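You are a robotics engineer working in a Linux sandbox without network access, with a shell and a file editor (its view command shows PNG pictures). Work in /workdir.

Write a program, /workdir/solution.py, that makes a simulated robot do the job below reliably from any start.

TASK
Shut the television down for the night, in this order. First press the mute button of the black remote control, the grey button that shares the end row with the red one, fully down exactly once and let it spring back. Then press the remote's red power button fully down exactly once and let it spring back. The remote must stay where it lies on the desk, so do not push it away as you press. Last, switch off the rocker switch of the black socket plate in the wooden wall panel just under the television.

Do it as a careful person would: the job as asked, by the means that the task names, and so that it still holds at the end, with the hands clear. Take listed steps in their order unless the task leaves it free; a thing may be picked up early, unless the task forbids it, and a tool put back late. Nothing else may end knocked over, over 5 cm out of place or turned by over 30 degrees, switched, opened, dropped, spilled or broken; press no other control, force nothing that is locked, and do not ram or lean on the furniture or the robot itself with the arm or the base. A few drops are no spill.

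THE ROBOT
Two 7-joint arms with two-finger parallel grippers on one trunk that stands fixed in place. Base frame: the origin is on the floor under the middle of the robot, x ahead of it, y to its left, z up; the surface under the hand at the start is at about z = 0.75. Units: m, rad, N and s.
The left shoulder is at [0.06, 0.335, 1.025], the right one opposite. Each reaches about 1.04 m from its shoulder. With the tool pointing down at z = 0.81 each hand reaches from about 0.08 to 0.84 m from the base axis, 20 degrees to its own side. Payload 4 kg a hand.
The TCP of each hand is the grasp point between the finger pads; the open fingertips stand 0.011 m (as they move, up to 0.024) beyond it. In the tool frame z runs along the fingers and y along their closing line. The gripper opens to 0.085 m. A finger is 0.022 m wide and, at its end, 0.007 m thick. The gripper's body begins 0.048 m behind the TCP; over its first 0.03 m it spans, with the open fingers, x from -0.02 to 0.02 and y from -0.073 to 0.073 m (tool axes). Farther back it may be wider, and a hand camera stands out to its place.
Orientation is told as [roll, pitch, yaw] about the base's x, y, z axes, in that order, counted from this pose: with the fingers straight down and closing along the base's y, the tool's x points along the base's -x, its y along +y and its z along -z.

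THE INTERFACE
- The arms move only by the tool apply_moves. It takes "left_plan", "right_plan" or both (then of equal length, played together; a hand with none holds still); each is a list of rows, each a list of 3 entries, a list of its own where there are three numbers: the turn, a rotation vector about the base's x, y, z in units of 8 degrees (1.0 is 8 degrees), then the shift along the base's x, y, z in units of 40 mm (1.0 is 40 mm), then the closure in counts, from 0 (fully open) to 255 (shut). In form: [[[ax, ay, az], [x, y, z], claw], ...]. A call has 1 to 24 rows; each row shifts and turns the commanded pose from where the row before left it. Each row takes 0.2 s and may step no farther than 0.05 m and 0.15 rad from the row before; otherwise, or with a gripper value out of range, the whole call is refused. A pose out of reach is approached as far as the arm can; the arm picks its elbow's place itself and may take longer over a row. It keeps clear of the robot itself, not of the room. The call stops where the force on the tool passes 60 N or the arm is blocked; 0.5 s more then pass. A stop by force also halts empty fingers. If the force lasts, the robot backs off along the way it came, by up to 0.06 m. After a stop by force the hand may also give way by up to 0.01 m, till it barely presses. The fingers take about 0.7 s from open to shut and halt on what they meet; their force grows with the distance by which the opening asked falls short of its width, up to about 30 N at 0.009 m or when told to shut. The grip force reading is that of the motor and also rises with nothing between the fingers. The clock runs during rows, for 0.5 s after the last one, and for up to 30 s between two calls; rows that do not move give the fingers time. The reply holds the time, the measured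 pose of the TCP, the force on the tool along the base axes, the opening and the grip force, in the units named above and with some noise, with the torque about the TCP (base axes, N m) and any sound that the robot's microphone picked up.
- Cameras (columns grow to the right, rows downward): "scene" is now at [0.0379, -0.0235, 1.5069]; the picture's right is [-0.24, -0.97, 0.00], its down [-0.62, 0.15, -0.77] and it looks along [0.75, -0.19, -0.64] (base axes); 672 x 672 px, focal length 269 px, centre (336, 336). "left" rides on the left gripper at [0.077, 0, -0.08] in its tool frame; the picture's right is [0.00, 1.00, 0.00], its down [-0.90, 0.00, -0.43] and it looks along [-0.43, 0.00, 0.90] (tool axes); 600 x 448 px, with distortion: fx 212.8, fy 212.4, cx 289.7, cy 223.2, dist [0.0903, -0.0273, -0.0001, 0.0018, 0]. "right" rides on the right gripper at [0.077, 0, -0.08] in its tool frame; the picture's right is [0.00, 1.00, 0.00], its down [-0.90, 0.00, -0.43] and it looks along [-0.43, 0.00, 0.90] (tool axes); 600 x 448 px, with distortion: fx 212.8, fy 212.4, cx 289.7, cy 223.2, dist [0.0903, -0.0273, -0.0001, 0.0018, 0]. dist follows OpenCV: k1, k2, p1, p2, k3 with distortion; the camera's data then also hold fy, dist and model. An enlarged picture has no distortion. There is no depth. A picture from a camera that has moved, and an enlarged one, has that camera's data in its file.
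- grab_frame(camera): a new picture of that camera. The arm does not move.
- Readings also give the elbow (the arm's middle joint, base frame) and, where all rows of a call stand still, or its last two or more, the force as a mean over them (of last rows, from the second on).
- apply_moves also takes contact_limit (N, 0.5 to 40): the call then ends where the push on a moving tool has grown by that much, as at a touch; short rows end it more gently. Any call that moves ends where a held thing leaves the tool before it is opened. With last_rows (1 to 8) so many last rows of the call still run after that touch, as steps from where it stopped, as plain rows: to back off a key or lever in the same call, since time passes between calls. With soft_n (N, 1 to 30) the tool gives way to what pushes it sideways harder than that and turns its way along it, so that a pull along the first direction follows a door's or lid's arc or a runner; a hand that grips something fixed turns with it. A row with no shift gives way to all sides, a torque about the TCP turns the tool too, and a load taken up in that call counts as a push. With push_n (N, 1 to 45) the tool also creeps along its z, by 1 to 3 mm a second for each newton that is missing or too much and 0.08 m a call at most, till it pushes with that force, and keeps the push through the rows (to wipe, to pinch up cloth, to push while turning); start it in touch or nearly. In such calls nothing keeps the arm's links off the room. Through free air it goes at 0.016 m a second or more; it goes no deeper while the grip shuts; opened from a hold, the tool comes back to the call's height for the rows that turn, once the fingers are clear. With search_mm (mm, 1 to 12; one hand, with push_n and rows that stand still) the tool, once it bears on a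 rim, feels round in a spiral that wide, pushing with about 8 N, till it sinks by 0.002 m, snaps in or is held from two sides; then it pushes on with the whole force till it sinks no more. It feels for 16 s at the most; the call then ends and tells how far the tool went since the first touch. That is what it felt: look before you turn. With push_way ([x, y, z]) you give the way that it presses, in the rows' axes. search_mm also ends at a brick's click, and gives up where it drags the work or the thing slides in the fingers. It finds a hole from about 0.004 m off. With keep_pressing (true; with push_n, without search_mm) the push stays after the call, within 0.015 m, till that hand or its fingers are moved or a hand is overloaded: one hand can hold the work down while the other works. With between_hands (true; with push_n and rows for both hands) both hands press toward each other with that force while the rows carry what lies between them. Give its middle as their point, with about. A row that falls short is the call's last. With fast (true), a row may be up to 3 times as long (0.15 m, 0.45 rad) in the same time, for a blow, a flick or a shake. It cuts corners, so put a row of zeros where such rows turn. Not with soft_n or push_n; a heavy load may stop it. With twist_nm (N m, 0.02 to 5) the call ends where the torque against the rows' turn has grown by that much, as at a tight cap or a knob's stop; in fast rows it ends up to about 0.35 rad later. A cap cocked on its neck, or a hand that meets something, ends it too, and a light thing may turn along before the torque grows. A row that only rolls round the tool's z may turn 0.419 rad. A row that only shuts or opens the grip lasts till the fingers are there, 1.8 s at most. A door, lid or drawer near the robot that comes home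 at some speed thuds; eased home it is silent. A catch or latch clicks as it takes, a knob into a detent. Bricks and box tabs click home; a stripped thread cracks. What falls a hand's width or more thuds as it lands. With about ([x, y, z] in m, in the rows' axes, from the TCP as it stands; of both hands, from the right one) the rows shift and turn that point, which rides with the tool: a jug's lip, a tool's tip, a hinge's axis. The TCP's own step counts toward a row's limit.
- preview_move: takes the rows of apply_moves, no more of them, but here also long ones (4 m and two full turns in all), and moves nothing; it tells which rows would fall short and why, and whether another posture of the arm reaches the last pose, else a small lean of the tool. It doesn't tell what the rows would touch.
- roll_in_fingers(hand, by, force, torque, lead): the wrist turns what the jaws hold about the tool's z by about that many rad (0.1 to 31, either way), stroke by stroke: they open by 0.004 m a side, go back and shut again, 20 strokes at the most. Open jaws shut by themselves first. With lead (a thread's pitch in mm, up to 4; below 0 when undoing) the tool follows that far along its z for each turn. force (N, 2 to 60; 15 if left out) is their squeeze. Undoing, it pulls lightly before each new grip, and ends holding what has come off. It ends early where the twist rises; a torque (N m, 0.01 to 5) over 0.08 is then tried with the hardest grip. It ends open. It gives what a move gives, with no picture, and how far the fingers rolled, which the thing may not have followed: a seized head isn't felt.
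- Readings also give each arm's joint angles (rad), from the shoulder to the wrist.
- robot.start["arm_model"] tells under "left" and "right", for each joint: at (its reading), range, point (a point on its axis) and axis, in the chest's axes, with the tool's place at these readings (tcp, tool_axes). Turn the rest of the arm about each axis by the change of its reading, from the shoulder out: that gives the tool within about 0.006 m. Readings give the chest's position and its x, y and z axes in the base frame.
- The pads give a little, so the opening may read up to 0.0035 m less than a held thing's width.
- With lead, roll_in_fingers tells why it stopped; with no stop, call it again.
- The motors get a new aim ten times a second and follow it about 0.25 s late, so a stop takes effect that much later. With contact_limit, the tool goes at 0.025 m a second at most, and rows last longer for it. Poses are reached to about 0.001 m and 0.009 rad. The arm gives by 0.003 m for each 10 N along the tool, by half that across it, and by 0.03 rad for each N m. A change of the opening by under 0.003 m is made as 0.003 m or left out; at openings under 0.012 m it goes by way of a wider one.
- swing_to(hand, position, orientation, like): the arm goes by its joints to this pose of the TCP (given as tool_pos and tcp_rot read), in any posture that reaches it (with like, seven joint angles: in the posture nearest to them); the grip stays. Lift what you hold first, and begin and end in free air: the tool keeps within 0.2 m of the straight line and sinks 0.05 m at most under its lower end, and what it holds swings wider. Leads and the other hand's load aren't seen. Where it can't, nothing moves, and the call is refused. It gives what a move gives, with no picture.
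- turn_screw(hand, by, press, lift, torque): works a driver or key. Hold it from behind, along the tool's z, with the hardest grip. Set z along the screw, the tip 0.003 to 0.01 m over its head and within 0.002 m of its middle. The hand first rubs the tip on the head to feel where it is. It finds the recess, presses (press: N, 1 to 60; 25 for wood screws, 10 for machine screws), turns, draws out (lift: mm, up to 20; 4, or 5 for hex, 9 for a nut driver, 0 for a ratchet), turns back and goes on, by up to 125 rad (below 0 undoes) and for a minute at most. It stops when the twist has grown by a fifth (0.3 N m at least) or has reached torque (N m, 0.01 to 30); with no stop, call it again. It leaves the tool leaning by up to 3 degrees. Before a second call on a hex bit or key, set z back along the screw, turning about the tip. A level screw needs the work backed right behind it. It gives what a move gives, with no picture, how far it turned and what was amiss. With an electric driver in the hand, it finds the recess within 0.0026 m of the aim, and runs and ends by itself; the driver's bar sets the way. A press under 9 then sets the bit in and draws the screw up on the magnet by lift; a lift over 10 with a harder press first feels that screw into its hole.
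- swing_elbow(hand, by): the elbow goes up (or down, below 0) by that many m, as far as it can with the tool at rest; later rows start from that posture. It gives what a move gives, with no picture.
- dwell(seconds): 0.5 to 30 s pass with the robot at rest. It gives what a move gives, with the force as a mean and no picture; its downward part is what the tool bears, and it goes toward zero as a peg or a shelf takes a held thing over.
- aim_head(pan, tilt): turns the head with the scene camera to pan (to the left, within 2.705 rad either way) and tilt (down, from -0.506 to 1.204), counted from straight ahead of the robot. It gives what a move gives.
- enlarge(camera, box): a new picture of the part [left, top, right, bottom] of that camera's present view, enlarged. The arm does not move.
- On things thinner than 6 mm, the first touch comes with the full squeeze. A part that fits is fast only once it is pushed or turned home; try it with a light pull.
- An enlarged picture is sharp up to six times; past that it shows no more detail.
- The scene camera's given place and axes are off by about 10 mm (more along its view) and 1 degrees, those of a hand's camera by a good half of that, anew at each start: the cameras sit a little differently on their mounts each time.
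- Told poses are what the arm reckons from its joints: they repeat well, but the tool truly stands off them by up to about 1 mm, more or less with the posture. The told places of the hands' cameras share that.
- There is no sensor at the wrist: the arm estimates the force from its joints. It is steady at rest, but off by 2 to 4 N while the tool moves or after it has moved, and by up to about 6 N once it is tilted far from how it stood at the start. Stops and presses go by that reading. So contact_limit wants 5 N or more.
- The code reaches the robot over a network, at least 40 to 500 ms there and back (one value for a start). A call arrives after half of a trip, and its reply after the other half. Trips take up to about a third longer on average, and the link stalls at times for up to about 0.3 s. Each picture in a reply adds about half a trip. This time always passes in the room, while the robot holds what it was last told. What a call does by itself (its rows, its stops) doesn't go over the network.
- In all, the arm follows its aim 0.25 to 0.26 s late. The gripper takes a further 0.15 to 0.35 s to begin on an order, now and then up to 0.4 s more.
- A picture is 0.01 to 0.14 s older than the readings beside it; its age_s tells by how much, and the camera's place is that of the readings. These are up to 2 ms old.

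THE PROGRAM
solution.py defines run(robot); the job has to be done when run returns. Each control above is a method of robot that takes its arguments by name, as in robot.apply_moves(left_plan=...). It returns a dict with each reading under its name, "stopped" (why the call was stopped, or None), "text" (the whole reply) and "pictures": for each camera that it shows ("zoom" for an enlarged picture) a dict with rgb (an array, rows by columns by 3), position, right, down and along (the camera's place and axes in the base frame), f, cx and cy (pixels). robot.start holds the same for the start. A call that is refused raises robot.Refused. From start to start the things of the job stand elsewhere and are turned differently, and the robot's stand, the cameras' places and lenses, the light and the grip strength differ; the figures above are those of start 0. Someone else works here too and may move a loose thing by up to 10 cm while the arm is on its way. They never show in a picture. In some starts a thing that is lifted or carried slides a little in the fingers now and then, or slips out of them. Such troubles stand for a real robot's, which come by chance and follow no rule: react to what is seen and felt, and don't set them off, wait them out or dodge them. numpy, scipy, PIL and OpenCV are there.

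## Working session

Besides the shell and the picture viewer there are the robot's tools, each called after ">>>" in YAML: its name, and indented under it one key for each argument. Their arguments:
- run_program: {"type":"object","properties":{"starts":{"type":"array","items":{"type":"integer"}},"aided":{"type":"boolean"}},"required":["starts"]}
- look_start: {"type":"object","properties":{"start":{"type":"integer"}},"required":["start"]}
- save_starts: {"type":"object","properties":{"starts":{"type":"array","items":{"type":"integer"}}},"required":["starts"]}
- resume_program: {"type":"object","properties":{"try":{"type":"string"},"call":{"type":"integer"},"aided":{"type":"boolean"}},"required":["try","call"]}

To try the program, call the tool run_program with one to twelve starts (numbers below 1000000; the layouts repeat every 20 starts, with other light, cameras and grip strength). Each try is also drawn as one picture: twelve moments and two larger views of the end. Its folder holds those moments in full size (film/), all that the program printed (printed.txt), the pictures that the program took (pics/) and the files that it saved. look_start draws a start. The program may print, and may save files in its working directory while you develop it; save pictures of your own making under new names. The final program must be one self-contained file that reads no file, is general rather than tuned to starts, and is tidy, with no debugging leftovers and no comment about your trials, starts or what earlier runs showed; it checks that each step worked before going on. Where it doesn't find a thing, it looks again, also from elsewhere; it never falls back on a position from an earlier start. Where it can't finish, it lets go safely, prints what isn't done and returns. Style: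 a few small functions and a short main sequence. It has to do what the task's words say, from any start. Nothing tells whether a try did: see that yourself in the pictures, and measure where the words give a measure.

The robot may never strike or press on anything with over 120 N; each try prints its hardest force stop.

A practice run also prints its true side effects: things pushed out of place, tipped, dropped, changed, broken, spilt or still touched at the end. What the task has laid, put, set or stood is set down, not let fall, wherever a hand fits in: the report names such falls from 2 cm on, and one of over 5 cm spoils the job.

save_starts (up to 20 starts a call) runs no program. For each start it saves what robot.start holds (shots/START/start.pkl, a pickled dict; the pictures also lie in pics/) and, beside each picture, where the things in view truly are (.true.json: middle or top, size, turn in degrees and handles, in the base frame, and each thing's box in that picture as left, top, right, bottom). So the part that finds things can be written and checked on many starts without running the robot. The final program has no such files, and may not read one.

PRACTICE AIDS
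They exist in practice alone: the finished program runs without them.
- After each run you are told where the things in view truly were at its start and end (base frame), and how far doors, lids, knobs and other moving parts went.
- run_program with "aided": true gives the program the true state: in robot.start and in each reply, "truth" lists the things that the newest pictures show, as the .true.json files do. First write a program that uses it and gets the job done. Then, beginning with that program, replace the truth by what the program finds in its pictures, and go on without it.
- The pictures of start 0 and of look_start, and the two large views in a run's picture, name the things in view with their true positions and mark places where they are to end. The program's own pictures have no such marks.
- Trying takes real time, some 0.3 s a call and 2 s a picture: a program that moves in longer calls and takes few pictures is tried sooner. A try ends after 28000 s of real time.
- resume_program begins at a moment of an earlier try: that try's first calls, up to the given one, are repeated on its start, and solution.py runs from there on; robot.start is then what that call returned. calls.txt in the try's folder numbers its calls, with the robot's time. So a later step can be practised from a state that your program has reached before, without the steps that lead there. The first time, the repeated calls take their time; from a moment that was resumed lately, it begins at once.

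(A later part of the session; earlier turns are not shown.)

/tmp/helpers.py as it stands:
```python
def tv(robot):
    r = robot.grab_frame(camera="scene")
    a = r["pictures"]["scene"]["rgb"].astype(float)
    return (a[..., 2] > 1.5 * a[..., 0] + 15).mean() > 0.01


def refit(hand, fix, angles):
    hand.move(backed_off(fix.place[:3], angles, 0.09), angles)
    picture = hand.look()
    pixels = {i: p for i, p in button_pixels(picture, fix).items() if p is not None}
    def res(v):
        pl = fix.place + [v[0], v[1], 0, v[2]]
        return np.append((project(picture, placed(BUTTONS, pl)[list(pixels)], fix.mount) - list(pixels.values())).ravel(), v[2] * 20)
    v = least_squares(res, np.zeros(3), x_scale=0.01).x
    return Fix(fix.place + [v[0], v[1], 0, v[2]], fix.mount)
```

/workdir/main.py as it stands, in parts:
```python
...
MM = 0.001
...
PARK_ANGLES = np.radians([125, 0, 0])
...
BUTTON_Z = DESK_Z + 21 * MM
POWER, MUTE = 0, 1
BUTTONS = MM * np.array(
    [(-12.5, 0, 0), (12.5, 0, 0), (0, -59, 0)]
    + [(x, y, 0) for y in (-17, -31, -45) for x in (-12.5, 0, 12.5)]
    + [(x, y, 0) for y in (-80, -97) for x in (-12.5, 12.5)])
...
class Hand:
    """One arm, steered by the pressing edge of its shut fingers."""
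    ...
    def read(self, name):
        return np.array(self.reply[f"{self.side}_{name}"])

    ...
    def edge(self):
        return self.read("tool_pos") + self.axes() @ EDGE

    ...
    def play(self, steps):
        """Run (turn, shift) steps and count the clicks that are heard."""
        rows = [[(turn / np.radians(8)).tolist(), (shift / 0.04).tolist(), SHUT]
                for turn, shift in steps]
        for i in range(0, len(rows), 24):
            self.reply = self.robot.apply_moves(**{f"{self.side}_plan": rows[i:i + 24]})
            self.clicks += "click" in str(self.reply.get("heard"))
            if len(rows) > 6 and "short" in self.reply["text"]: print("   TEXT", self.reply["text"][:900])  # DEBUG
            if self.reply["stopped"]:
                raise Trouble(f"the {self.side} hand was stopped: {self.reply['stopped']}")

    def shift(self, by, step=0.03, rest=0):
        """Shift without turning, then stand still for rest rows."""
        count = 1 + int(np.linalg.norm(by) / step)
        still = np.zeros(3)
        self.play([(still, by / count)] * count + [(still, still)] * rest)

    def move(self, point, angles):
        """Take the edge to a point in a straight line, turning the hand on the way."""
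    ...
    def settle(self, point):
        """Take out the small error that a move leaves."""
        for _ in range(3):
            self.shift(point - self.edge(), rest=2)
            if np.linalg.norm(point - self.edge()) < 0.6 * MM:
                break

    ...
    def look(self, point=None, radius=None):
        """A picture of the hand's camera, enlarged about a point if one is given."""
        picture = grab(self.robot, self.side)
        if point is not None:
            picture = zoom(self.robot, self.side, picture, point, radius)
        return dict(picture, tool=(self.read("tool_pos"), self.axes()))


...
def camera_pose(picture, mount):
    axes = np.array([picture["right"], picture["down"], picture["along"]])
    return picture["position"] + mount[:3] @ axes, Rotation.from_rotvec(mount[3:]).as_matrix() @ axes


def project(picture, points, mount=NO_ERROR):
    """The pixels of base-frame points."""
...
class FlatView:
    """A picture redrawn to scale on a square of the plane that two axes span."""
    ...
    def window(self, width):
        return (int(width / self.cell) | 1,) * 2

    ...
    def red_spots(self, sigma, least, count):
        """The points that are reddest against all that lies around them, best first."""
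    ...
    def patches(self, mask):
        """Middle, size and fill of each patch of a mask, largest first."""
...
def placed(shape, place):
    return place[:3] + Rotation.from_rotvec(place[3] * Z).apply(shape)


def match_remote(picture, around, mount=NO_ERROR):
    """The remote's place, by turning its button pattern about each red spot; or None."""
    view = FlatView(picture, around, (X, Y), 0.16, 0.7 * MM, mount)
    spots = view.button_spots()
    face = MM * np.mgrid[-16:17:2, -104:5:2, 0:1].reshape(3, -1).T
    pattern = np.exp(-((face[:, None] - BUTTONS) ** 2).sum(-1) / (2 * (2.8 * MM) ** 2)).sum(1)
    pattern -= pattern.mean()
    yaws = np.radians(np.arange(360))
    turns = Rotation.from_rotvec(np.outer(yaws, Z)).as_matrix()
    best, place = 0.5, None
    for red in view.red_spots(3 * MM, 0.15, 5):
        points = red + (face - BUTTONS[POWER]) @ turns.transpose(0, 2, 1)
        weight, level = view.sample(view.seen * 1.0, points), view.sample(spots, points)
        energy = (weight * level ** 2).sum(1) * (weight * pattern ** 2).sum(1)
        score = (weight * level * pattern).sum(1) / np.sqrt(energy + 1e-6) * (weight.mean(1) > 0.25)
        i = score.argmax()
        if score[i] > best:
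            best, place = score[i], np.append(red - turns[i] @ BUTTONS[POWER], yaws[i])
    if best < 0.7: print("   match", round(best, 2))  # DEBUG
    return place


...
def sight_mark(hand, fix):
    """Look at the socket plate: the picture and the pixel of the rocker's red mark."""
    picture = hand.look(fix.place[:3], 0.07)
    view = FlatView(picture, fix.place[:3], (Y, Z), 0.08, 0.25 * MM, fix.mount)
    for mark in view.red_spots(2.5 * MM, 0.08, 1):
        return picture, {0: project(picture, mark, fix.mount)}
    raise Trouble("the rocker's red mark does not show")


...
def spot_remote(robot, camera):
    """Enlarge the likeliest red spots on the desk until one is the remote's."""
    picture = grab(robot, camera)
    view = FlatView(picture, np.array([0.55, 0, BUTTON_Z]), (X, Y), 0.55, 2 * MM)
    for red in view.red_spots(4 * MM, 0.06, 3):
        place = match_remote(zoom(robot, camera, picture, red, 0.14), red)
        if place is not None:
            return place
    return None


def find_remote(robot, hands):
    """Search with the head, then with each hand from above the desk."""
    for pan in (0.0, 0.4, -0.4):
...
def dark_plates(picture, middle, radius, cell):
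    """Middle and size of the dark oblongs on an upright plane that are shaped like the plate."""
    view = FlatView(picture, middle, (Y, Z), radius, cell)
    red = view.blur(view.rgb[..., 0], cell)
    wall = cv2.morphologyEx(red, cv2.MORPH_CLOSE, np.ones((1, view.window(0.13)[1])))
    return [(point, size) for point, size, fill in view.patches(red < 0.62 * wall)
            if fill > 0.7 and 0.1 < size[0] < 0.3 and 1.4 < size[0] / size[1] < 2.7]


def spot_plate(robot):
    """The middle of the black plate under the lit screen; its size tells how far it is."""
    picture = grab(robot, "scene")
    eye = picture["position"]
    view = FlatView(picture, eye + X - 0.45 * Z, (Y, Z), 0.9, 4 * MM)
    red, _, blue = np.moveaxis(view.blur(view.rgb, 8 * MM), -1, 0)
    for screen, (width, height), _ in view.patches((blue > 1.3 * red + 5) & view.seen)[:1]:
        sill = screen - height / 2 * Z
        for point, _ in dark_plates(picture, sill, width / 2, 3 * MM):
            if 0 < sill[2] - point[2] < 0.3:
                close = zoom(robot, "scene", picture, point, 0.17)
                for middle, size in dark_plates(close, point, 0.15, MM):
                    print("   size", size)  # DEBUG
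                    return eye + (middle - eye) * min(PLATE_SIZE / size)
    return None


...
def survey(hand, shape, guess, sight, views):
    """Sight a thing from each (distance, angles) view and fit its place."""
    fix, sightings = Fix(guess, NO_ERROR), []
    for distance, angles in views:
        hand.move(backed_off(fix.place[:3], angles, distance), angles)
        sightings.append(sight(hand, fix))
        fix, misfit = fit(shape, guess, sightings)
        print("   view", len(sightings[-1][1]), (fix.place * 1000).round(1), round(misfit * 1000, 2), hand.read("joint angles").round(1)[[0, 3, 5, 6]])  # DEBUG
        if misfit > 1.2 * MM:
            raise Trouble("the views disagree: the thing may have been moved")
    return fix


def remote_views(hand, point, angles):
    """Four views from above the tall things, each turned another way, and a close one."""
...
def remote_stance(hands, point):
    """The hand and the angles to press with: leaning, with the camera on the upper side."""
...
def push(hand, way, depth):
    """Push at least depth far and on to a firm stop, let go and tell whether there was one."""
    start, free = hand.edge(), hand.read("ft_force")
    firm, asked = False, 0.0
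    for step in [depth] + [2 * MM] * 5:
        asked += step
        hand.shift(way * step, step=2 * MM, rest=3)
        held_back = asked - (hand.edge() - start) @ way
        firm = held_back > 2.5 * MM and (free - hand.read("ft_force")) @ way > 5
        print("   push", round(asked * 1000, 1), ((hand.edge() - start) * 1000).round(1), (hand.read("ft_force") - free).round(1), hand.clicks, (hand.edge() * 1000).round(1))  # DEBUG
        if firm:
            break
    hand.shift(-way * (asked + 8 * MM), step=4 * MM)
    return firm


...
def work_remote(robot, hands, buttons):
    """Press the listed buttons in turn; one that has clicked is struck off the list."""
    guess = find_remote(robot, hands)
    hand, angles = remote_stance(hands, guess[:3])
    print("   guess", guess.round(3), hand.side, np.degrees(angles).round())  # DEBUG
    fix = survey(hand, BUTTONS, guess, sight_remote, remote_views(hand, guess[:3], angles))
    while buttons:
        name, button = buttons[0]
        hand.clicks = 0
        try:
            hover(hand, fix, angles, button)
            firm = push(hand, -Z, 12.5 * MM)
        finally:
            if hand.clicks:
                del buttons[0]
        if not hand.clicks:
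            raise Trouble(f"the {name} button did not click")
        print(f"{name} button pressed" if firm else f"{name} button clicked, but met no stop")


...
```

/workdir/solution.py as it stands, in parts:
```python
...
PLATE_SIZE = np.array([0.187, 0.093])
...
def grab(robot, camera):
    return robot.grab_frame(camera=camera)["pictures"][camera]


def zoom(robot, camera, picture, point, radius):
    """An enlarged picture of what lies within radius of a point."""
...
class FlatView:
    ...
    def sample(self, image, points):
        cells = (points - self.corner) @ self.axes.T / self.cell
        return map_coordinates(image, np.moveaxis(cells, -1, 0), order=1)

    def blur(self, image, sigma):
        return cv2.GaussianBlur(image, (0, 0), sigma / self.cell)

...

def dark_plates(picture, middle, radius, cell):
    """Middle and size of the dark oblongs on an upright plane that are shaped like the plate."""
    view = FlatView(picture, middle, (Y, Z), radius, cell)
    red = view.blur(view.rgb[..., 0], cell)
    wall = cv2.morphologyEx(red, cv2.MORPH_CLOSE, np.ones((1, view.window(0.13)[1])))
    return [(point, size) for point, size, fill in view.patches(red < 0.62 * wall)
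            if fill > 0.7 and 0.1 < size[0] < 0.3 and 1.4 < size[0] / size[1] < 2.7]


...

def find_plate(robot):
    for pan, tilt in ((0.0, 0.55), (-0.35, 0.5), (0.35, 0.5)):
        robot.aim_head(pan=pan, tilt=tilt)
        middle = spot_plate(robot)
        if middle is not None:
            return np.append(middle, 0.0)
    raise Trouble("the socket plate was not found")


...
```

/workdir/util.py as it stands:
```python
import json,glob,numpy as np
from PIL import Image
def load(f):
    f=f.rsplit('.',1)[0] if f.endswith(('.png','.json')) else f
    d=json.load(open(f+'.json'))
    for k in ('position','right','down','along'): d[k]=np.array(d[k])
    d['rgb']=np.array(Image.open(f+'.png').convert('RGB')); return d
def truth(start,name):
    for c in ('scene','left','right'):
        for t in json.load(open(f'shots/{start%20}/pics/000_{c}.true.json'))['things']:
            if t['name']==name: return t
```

>>> resume_program:
  try: "010_start12"
  call: 67
  aided: true

```text
start 12: the program ran to its end; ended at 263 s after 146 calls; force stops 0; side effects: remote was pushed out of place; picture: runs/013_start12/film.png
truly, at the start (base frame, m): remote mute button middle [0.367, -0.105, 0.769], slid to -0.0 (shut 0.0, open 0.002); remote power button middle [0.378, -0.083, 0.769], slid to -0.0 (shut 0.0, open 0.002); spare socket switch middle [0.941, -0.153, 0.814], turned to 14.0 degrees (shut 0.0, open 14.0); television remote middle [0.315, -0.066, 0.759], turned -116.0 degrees; tea caddy lid middle [0.587, -0.515, 0.791], turned to -0.0 degrees (shut 0.0, open 100.0); tea caddy middle [0.59, -0.515, 0.768], turned -90.0 degrees; used tea bag middle [0.445, -0.525, 0.759]; teaspoon middle [0.5, -0.345, 0.757], turned 94.0 degrees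; tea bag dish middle [0.445, -0.525, 0.758], turned -90.0 degrees; mug middle [0.6, -0.285, 0.792], turned -140.0 degrees; teaspoon middle [0.455, -0.35, 0.757], turned 98.0 degrees; lid middle [0.83, -0.43, 0.96], turned -110.0 degrees; remote number seven button middle [0.337, -0.063, 0.769], slid to -0.0 (shut 0.0, open 0.002); remote volume up button middle [0.306, -0.048, 0.769], slid to -0.0 (shut 0.0, open 0.002); remote number four button middle [0.35, -0.069, 0.769], slid to -0.0 (shut 0.0, open 0.002); remote volume down button middle [0.291, -0.04, 0.769], slid to -0.0 (shut 0.0, open 0.002)
truly, at the end (base frame, m): remote mute button middle [0.382, 0.103, 0.769], slid to -0.0 (shut 0.0, open 0.002); remote power button middle [0.375, 0.127, 0.769], slid to -0.0 (shut 0.0, open 0.002); spare socket switch middle [0.941, -0.153, 0.814], turned to 14.0 degrees (shut 0.0, open 14.0); television remote middle [0.317, 0.098, 0.759], turned -75.0 degrees; remote number one button middle [0.359, 0.122, 0.769], slid to -0.0 (shut 0.0, open 0.002); remote number two button middle [0.362, 0.11, 0.769], slid to -0.0 (shut 0.0, open 0.002); remote number three button middle [0.365, 0.098, 0.769], slid to -0.0 (shut 0.0, open 0.002); remote number four button middle [0.345, 0.119, 0.769], slid to -0.0 (shut 0.0, open 0.002); remote number five button middle [0.349, 0.107, 0.769], slid to -0.0 (shut 0.0, open 0.002); remote number six button middle [0.352, 0.095, 0.769], slid to -0.0 (shut 0.0, open 0.002); remote number seven button middle [0.332, 0.115, 0.769], slid to -0.0 (shut 0.0, open 0.002); remote number eight button middle [0.335, 0.103, 0.769], slid to -0.0 (shut 0.0, open 0.002); remote number nine button middle [0.338, 0.091, 0.769], slid to -0.0 (shut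 0.0, open 0.002); remote number zero button middle [0.322, 0.099, 0.769], slid to -0.0 (shut 0.0, open 0.002); remote volume up button middle [0.298, 0.106, 0.769], slid to -0.0 (shut 0.0, open 0.002); remote channel up button middle [0.305, 0.081, 0.769], slid to -0.0 (shut 0.0, open 0.002)
truly, parts that move: remote mute button slides from 0 (shut) to 2 (open) mm: -0 at the start, -0 to -0 on the way, -0 at the end; remote power button slides from 0 (shut) to 2 (open) mm: -0 at the start, -0 to 2 on the way, -0 at the end; spare socket switch turns from 0 (shut) to 14 (open) degrees: 14 at the start, 14 to 14 on the way, 14 at the end; tea caddy lid turns from 0 (shut) to 100 (open) degrees: -0 at the start, -0 to -0 on the way, -0 at the end; remote number seven button slides from 0 (shut) to 2 (open) mm: -0 at the start, -0 to -0 on the way, -0 at the end; remote volume up button slides from 0 (shut) to 2 (open) mm: -0 at the start, -0 to -0 on the way, -0 at the end; remote number four button slides from 0 (shut) to 2 (open) mm: -0 at the start, -0 to -0 on the way, -0 at the end; remote volume down button slides from 0 (shut) to 2 (open) mm: -0 at the start, -0 to -0 on the way, -0 at the end
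down 75.0/2 75.0/2 73.7/2 73.7/2 73.7/2 72.8/2 72.8/2 72.8/2 72.0/1 72.5/0 71.5/1 71.6/1 71.5/1 70.8/2 70.8/2 70.8/2 70.5/3<click>T 70.5/3 70.0/4 70.0/4 69.5/4 69.2/4 69.2/4 69.2/5 69.2/5 69.1/7
up to 69.3 69.7/4 69.7/4 down 69.1/6
up to 69.6 69.7/4 69.7/4 down 69.1/7
up to 69.9 70.2/4 70.2/4 down 69.1/7
up to 70.2 70.7/3 70.6/3 down 69.1/6T
up to 70.5 70.7/3 70.7/3 down 68.9/6
up to 70.8 71.2/3 71.1/3 down 69.0/6<click>T
up to 71.2 72.5/2 72.4/2 down 69.1/6<click>
double 'click, click' ['heard: click, click'] False
```

```bash
cd /workdir && sed '/# DEBUG/d' main.py > solution.py && echo >> solution.py && cat /tmp/helpers.py >> solution.py && cat >> solution.py <<'E'
def run(robot):
    hands = [Hand(robot, "left"), Hand(robot, "right")]
    for hand in hands:
        hand.angles = PARK_ANGLES * hand.sign
    guess = find_remote(robot, hands)
    hand, angles = remote_stance(hands, guess[:3])
    fix = survey(hand, BUTTONS, guess, sight_remote, remote_views(hand, guess[:3], angles))
    print(hand.side, np.degrees(angles))
    state = [tv(robot)]
    O = 0 * Z
    def toggled():
        now = tv(robot); t = now != state[0]; state[0] = now
        return t
    def clicks():
        return str(hand.reply.get("heard")).count("click")
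    def over():
        top = placed(BUTTONS[POWER], fix.place) + MM * Rotation.from_rotvec(angles[0] * Z).apply(X)
        hand.move(top + 7 * MM * Z, angles)
        hand.settle(top + 6 * MM * Z)
    over()
    hand.shift(-15 * MM * Z, step=2 * MM, rest=2)
    toggled()
    log = ""
    for i in range(40):
        hand.play([(O, 3 * MM * Z), (O, O), (O, -3 * MM * Z), (O, O)] * 2)
        log += ("T" if toggled() else ".") + "c" * clicks()
    print("wiggle under load", log, hand.read("ft_force"), hand.edge())
    hand.shift(0.03 * Z)
    toggled()
    for name, rows, depth in (("quick", 1, 13), ("medium", 3, 13)):
        log = ""
        for i in range(60):
            if i % 4 == 0:
                fix = refit(hand, fix, angles)
            over()
            hand.play([(O, -depth * MM * Z / rows)] * rows + [(O, O)] * 2)
            log += ("." if toggled() else "D") + ("" if clicks() == 1 else str(clicks()))
            hand.play([(O, 0.025 * Z)])
            log += ("U" if toggled() else "") + "c" * clicks()
        print(name, log, fix.place.round(4))
E
```

```text
(no output)
```

>>> resume_program:
  try: "010_start12"
  call: 67
  aided: true

```text
start 12: the program ran to its end; ended at 1191 s after 1018 calls; force stops 0; side effects: remote was pushed out of place; picture: runs/014_start12/film.png
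truly, at the start (base frame, m): remote mute button middle [0.367, -0.105, 0.769], slid to -0.0 (shut 0.0, open 0.002); remote power button middle [0.378, -0.083, 0.769], slid to -0.0 (shut 0.0, open 0.002); spare socket switch middle [0.941, -0.153, 0.814], turned to 14.0 degrees (shut 0.0, open 14.0); television remote middle [0.315, -0.066, 0.759], turned -116.0 degrees; tea caddy lid middle [0.587, -0.515, 0.791], turned to -0.0 degrees (shut 0.0, open 100.0); tea caddy middle [0.59, -0.515, 0.768], turned -90.0 degrees; used tea bag middle [0.445, -0.525, 0.759]; teaspoon middle [0.5, -0.345, 0.757], turned 94.0 degrees; tea bag dish middle [0.445, -0.525, 0.758], turned -90.0 degrees; mug middle [0.6, -0.285, 0.792], turned -140.0 degrees; teaspoon middle [0.455, -0.35, 0.757], turned 98.0 degrees; lid middle [0.83, -0.43, 0.96], turned -110.0 degrees; remote number seven button middle [0.337, -0.063, 0.769], slid to -0.0 (shut 0.0, open 0.002); remote volume up button middle [0.306, -0.048, 0.769], slid to -0.0 (shut 0.0, open 0.002); remote number four button middle [0.35, -0.069, 0.769], slid to -0.0 (shut 0.0, open 0.002); remote volume down button middle [0.291, -0.04, 0.769], slid to -0.0 (shut 0.0, open 0.002)
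truly, at the end (base frame, m): remote mute button middle [0.343, 0.137, 0.769], slid to -0.0 (shut 0.0, open 0.002); remote power button middle [0.333, 0.16, 0.769], slid to -0.0 (shut 0.0, open 0.002); spare socket switch middle [0.941, -0.153, 0.814], turned to 14.0 degrees (shut 0.0, open 14.0); television remote middle [0.28, 0.123, 0.759], turned -67.0 degrees; remote number one button middle [0.318, 0.153, 0.769], slid to -0.0 (shut 0.0, open 0.002); remote number two button middle [0.322, 0.142, 0.769], slid to -0.0 (shut 0.0, open 0.002); remote number three button middle [0.327, 0.13, 0.769], slid to -0.0 (shut 0.0, open 0.002); remote number four button middle [0.305, 0.148, 0.769], slid to -0.0 (shut 0.0, open 0.002); remote number five button middle [0.31, 0.136, 0.769], slid to -0.0 (shut 0.0, open 0.002); remote number six button middle [0.315, 0.125, 0.769], slid to -0.0 (shut 0.0, open 0.002); remote number seven button middle [0.292, 0.142, 0.769], slid to -0.0 (shut 0.0, open 0.002); remote number eight button middle [0.297, 0.13, 0.769], slid to -0.0 (shut 0.0, open 0.002); remote number nine button middle [0.302, 0.119, 0.769], slid to -0.0 (shut 0.0, open 0.002); remote number zero button middle [0.284, 0.125, 0.769], slid to -0.0 (shut 0.0, open 0.002); remote volume up button middle [0.26, 0.128, 0.769], slid to -0.0 (shut 0.0, open 0.002); remote channel up button middle [0.27, 0.105, 0.769], slid to -0.0 (shut 0.0, open 0.002)
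truly, parts that move: remote mute button slides from 0 (shut) to 2 (open) mm: -0 at the start, -0 to -0 on the way, -0 at the end; remote power button slides from 0 (shut) to 2 (open) mm: -0 at the start, -0 to 2 on the way, -0 at the end; spare socket switch turns from 0 (shut) to 14 (open) degrees: 14 at the start, 14 to 14 on the way, 14 at the end; tea caddy lid turns from 0 (shut) to 100 (open) degrees: -0 at the start, -0 to -0 on the way, -0 at the end; remote number seven button slides from 0 (shut) to 2 (open) mm: -0 at the start, -0 to -0 on the way, -0 at the end; remote volume up button slides from 0 (shut) to 2 (open) mm: -0 at the start, -0 to -0 on the way, -0 at the end; remote number four button slides from 0 (shut) to 2 (open) mm: -0 at the start, -0 to -0 on the way, -0 at the end; remote volume down button slides from 0 (shut) to 2 (open) mm: -0 at the start, -0 to -0 on the way, -0 at the end
left [52.11024794 22.          0.        ]
wiggle under load ........................................ [-1.8  0.4 15.9] [0.37700906 0.1251895  0.7686299 ]
quick ............................................................ [0.3612 0.1269 0.7719 5.0594]
medium ........U.D............D........D...................D........ [0.3388 0.145  0.7719 5.1068]
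```

```bash
cd /workdir && cp main.py solution.py && python3 - <<'E'
s=open('solution.py').read()
def rep(a,b):
    global s
    assert s.count(a)==1,(s.count(a),a)
    s=s.replace(a,b)
rep('''    def shift(self, by, step=0.03, rest=0):
        """Shift without turning, then stand still for rest rows."""
        count = 1 + int(np.linalg.norm(by) / step)
''','''    def shift(self, by, rest=0):
        """Shift without turning, then stand still for rest rows."""
        count = 1 + int(np.linalg.norm(by) / 0.035)
''')
rep('''            self.clicks += "click" in str(self.reply.get("heard"))
            if len(rows) > 6 and "short" in self.reply["text"]: print("   TEXT", self.reply["text"][:900])  # DEBUG
''','''            self.clicks += str(self.reply.get("heard")).count("click")
''')
rep('''    """Push at least depth far and on to a firm stop, let go and tell whether there was one."""
''','''    """Push depth far in one stroke, then on to a firm stop; let go and tell if there was one.

    Going down and up in single strokes keeps a button from chattering half way.
    """
''')
rep("hand.shift(way * step, step=2 * MM, rest=3)","hand.shift(way * step, rest=3)")
rep("hand.shift(-way * (asked + 8 * MM), step=4 * MM)","hand.shift(-way * (asked + 0.01))")
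rep("push(hand, -Z, 12.5 * MM)","push(hand, -Z, 13 * MM)")
rep('''    """The remote's place, by turning its button pattern about each red spot; or None."""''',
    '''    """The remote's place, by turning and scaling its buttons about each red spot; or None."""''')
rep('''    best, place = 0.5, None
    for red in view.red_spots(3 * MM, 0.15, 5):
        points = red + (face - BUTTONS[POWER]) @ turns.transpose(0, 2, 1)
''','''    eye, _ = camera_pose(picture, mount)
    best, place = 0.5, None
    for red, scale in product(view.red_spots(3 * MM, 0.15, 5), (0.96, 1.0, 1.04)):
        points = red + scale * (face - BUTTONS[POWER]) @ turns.transpose(0, 2, 1)
''')
rep('''            best, place = score[i], np.append(red - turns[i] @ BUTTONS[POWER], yaws[i])
''','''            power = eye + (red - eye) / scale
            best, place = score[i], np.append(power - turns[i] @ BUTTONS[POWER], yaws[i])
''')
rep('''        if place is not None:
            return place
    return None


def find_remote''','''        if place is not None:
            ray = place[:3] - picture["position"]
            return place + np.append(ray * (BUTTON_Z - place[2]) / ray[2], 0.0)
    return None


def find_remote''')
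rep('''    picture = hand.look(fix.place[:3], 0.07)
    view = FlatView(picture, fix.place[:3], (Y, Z), 0.08, 0.25 * MM, fix.mount)
    for mark in view.red_spots(2.5 * MM, 0.08, 1):
        return picture, {0: project(picture, mark, fix.mount)}
''','''    for radius in (0.07, 0.16):
        picture = hand.look(fix.place[:3], radius)
        view = FlatView(picture, fix.place[:3], (Y, Z), radius, radius / 300, fix.mount)
        for mark in view.red_spots(2.5 * MM, 0.08, 1):
            return picture, {0: project(picture, mark, fix.mount)}
''')
rep('''    wall = cv2.morphologyEx(red, cv2.MORPH_CLOSE, np.ones((1, view.window(0.13)[1])))
    return [(point, size) for point, size, fill in view.patches(red < 0.62 * wall)
''','''    wall = np.percentile(red, 80, axis=0)
    return [(point, size) for point, size, fill in view.patches(red < 0.6 * wall)
''')
rep('''    """The middle of the black plate under the lit screen; its size tells how far it is."""''',
    '''    """The middle of the black plate under the screen, lit or dark; its size tells how far it is."""''')
rep('''    for screen, (width, height), _ in view.patches((blue > 1.3 * red + 5) & view.seen)[:1]:
''','''    lit_or_dark = (blue > 1.3 * red + 5) | (red < 0.4 * np.median(red))
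    for screen, (width, height), _ in view.patches(lit_or_dark & view.seen)[:2]:
''')
rep("dark_plates(close, point, 0.15, MM)","dark_plates(close, point, 0.16, MM)")
rep("if misfit > 1.2 * MM:","if misfit > 2 * MM:")
open('solution.py','w').write(s)
E
cat > t10.py <<'E'
import sys, glob, json, numpy as np, cv2
from util import *
import solution as S
from solution import *
np.set_printoptions(precision=3,suppress=True)
for d in sorted(glob.glob('runs/*_start*')):
    if len(sys.argv)>1 and d[5:8]<sys.argv[1]: continue
    n=int(d.split('start')[1]); t=np.array(truth(n,'spare socket switch')['centre'])
    for f in sorted(glob.glob(d+'/pics/*_scene.json')):
        j=json.load(open(f))
        if abs(j['along'][2]+np.sin(0.525))>0.04 or '000_' in f: continue
        picture=load(f); k=int(f.split('/')[-1][:3]); z=glob.glob(d+f'/pics/{k+1:03d}_zoom.json')
        S.grab=lambda r,c: picture
        S.zoom=lambda r,c,p,pt,rad: load(z[0]) if z else picture
        print(d[5:],k,bool(z),end=' ')
        m=S.spot_plate(None)
        print('      ',None if m is None else m-t)
E
python3 t10.py | paste - - | cut -c1-120
```

```text
004_start0 8 True        None	005_start11 8 True        None
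005_start15 8 True        None	005_start17 7 True        None
005_start18 8 True        None	005_start19 7 True        None
005_start2 8 True        None	006_start11 55 True        None
006_start19 53 True        None	008_start12 54 True    size [0.216 0.108]
       [-0.033 -0.016  0.01 ]	008_start13 53 True    size [0.206 0.106]
       [-0.067 -0.025  0.024]	008_start17 48 True    size [0.217 0.112]
       [-0.064  0.004  0.037]	008_start18 53 True        None
009_start23 55 True    size [0.215 0.112]	       [-0.064  0.007  0.068]
009_start24 48 False        None	009_start24 50 False        None
009_start24 52 False        None	009_start24 54 False        None
009_start24 56 False        None	009_start24 58 False        None
009_start25 54 False    size [0.208 0.106]	       [-0.017  0.01   0.027]
009_start25 56 False    size [0.207 0.104]	       [-0.005  0.005  0.028]
009_start25 58 False        None	009_start25 60 False        None
009_start25 62 False    size [0.206 0.104]	       [-0.005  0.005  0.028]
009_start25 64 False        None	009_start26 56 True    size [0.209 0.106]
       [-0.017 -0.     0.049]	009_start26 70 True    size [0.208 0.107]
       [-0.025  0.001  0.055]	009_start27 53 True    size [0.203 0.102]
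       [-0.033  0.012  0.037]	009_start28 52 True        None
```

```bash
cd /workdir && cat > t9.py <<'E'
import sys, numpy as np, cv2
from util import *
from solution import *
rows=[]
for f in sys.argv[1:]:
    picture=load(f); eye=picture['position']
    view = FlatView(picture, eye + X - 0.45 * Z, (Y, Z), 0.9, 4 * MM)
    red, _, blue = np.moveaxis(view.blur(view.rgb, 8 * MM), -1, 0)
    m=((blue > 1.3 * red + 5) | (red < 0.4 * np.median(red)))&view.seen
    P=view.patches(m); print(np.median(red),[(p.round(2),s.round(2),round(f,2)) for p,s,f in P[:2]])
    screen,(w,h),_=P[0]
    sill=screen-h/2*Z
    a=[np.rot90(red*3),np.rot90(m*255)]
    view = FlatView(picture, sill, (Y, Z), w/2, 3*MM)
    red = view.blur(view.rgb[..., 0], 3*MM)
    wall = np.percentile(red, 80, axis=0)
    a+=[np.rot90(red*3),np.rot90((red<0.6*wall)*255)]
    rows.append(np.concatenate([cv2.resize(np.clip(x,0,255).astype(np.uint8),(260,260)) for x in a],1))
cv2.imwrite('/tmp/n.png',np.concatenate(rows))
E
python3 t9.py runs/009_start28/pics/052_scene runs/009_start24/pics/048_scene runs/006_start11/pics/055_scene
```

```text
56.17429 [(array([ 1.05, -0.14,  1.16]), array([0.8 , 0.49]), np.float64(0.87)), (array([1.05, 0.71, 1.57]), array([0.28, 0.38]), np.float64(0.52))]
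60.347942 [(array([ 1.05, -0.21,  1.14]), array([0.84, 0.5 ]), np.float64(0.97)), (array([1.05, 0.69, 1.57]), array([0.29, 0.4 ]), np.float64(0.52))]
55.72312 [(array([ 1.05, -0.15,  1.14]), array([0.85, 0.5 ]), np.float64(0.89)), (array([1.05, 0.75, 1.57]), array([0.3, 0.4]), np.float64(0.39))]
```

View /tmp/n.png

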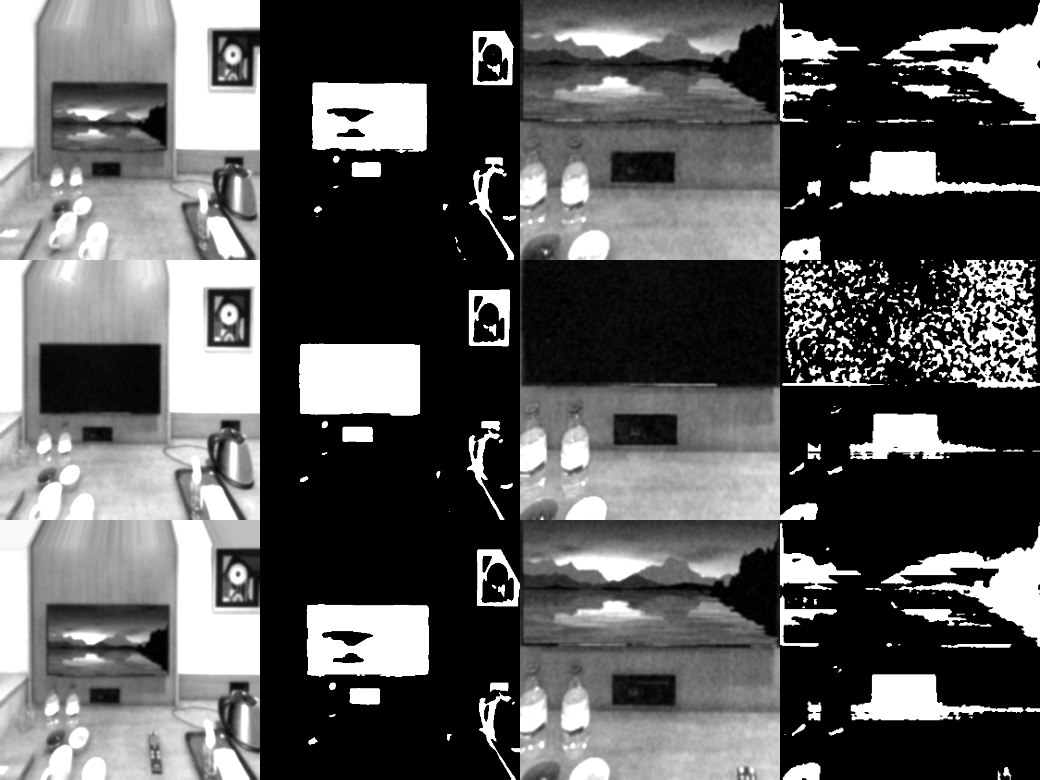

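```bash
cd /workdir && python3 - <<'E'
s=open('solution.py').read()
a=s.index("def dark_plates("); b=s.index("def find_plate(")
s=s[:a]+'''def plate_shaped(patches):
    return [(middle, size) for middle, size, fill in patches
            if fill > 0.7 and 0.1 < size[0] < 0.3 and 1.4 < size[0] / size[1] < 2.7]


def range_plate(picture, point):
    """The plate's middle from a close picture, in which its size tells how far it is."""
    view = FlatView(picture, point, (Y, Z), 0.16, MM)
    red = view.blur(view.rgb[..., 0], MM)
    line = point + np.outer(np.linspace(-0.08, 0.08, 50), Y)
    plate, wall = (np.median(view.sample(red, line + rise * Z)) for rise in (0.0, 0.08))
    for middle, size in plate_shaped(view.patches(red < 0.6 * plate + 0.4 * wall)):
        print("   size", size, round(plate), round(wall))  # DEBUG
        return picture["position"] + (middle - picture["position"]) * min(PLATE_SIZE / size)
    return None


def spot_plate(robot):
    """The middle of the black plate just under the screen, which may be lit or dark."""
    picture = grab(robot, "scene")
    view = FlatView(picture, picture["position"] + X - 0.45 * Z, (Y, Z), 0.9, 4 * MM)
    red, _, blue = np.moveaxis(view.blur(view.rgb, 6 * MM), -1, 0)
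    for darkness in (0.4, 0.5, 0.3, 0.6):
        patches = view.patches(((blue > 1.3 * red + 5) | (red < darkness * np.median(red))) & view.seen)
        for (screen, size, _), (point, _) in product(patches[:1], plate_shaped(patches)):
            if abs(point[1] - screen[1]) < size[0] / 2 and 0 < screen[2] - point[2] < size[1]:
                return range_plate(zoom(robot, "scene", picture, point, 0.17), point)
    return None


'''+s[b:]
open('solution.py','w').write(s)
E
python3 t10.py | tr -s ' \n' ' ' | sed 's/ 0\([0-9][0-9]_\)/\n\1/g'
```

```text
004_start0 8 True size [0.208 0.104] 7 48 [-0. -0.02 0.028]
05_start11 8 True size [0.21 0.106] 10 62 [-0.017 -0.002 0.032]
05_start15 8 True size [0.21 0.107] 9 57 [-0.025 0.003 0.026]
05_start17 7 True size [0.215 0.111] 12 71 [-0.056 0.002 0.03 ]
05_start18 8 True size [0.212 0.107] 10 61 [-0.025 -0.008 0.023]
05_start19 7 True size [0.209 0.107] 11 64 [-0.025 0.01 0.042]
05_start2 8 True size [0.2 0.099] 9 59 [-0.009 -0.002 0.02 ]
06_start11 55 True size [0.21 0.106] 8 58 [-0.017 -0.002 0.032]
06_start19 53 True size [0.208 0.107] 8 55 [-0.025 0.011 0.041]
08_start12 54 True size [0.215 0.108] 6 50 [-0.033 -0.016 0.01 ]
08_start13 53 True size [0.205 0.104] 7 53 [-0.05 -0.028 0.01 ]
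08_start17 48 True size [0.216 0.111] 7 55 [-0.056 0.003 0.03 ]
08_start18 53 True size [0.212 0.106] 6 48 [-0.017 -0.01 0.017]
09_start23 55 True size [0.215 0.111] 6 49 [-0.056 0.006 0.062]
09_start24 48 False size [0.206 0.101] 5 41 [ 0.013 -0.001 0.02 ]
09_start24 50 False size [0.204 0.101] 6 40 [ 0.018 -0.008 0.015]
09_start24 52 False size [0.205 0.1 ] 7 41 [0.013 0.004 0.02 ]
09_start24 54 False size [0.206 0.101] 6 41 [ 0.013 -0.001 0.02 ]
09_start24 56 False size [0.205 0.101] 6 41 [ 0.013 -0.008 0.018]
09_start24 58 False size [0.205 0.1 ] 7 41 [0.013 0.004 0.02 ]
09_start25 54 False size [0.206 0.105] 4 28 [-0.009 0.01 0.021]
09_start25 56 False size [0.206 0.102] 3 28 [0.009 0.003 0.018]
09_start25 58 False size [0.207 0.105] 3 29 [-0.013 0.016 0.014]
09_start25 60 False size [0.207 0.104] 3 29 [-0. 0.009 0.014]
09_start25 62 False size [0.204 0.102] 3 28 [0.013 0.004 0.014]
09_start25 64 False size [0.208 0.105] 4 30 [-0.013 0.015 0.014]
09_start26 56 True size [0.207 0.104] 6 45 [-0. -0.002 0.036]
09_start26 70 True size [0.207 0.104] 6 45 [-0. -0.002 0.036]
09_start27 53 True size [0.202 0.1 ] 7 49 [-0.019 0.01 0.026]
09_start28 52 True size [0.199 0.1 ] 7 50 [-0.014 -0.001 0.032] 
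```

```bash
cd /workdir && python3 - <<'E'
s=open('solution.py').read()
a=s.index("    for darkness in"); b=s.index("def find_plate(")
s=s[:a]+'''    patches = view.patches(((blue > 1.3 * red + 5) | (red < 0.4 * np.median(red))) & view.seen)
    for (screen, size, _), (point, _) in product(patches[:1], plate_shaped(patches)):
        if abs(point[1] - screen[1]) < size[0] / 2 and 0 < screen[2] - point[2] < size[1]:
            return range_plate(zoom(robot, "scene", picture, point, 0.17), point)
    return None


'''+s[b:]
s=s.replace('''        print("   size", size, round(plate), round(wall))  # DEBUG
''','')
s=s.replace('''        print("   view", len(sightings[-1][1]), (fix.place * 1000).round(1), round(misfit * 1000, 2), hand.read("joint angles").round(1)[[0, 3, 5, 6]])  # DEBUG
''','''        if len(sightings) == len(views) or misfit > MM: print("   view", len(sightings), [len(p) for _, p in sightings], (fix.place * 1000).round(1), round(misfit * 1000, 2))  # DEBUG
''')
s=s.replace('''((hand.edge() - start) * 1000).round(1), (hand.read("ft_force") - free).round(1), hand.clicks''','''round((free - hand.read("ft_force")) @ way), hand.clicks''')
open('solution.py','w').write(s)
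E
python3 t10.py | grep -c None; cp solution.py main.py
```

```text
0
```

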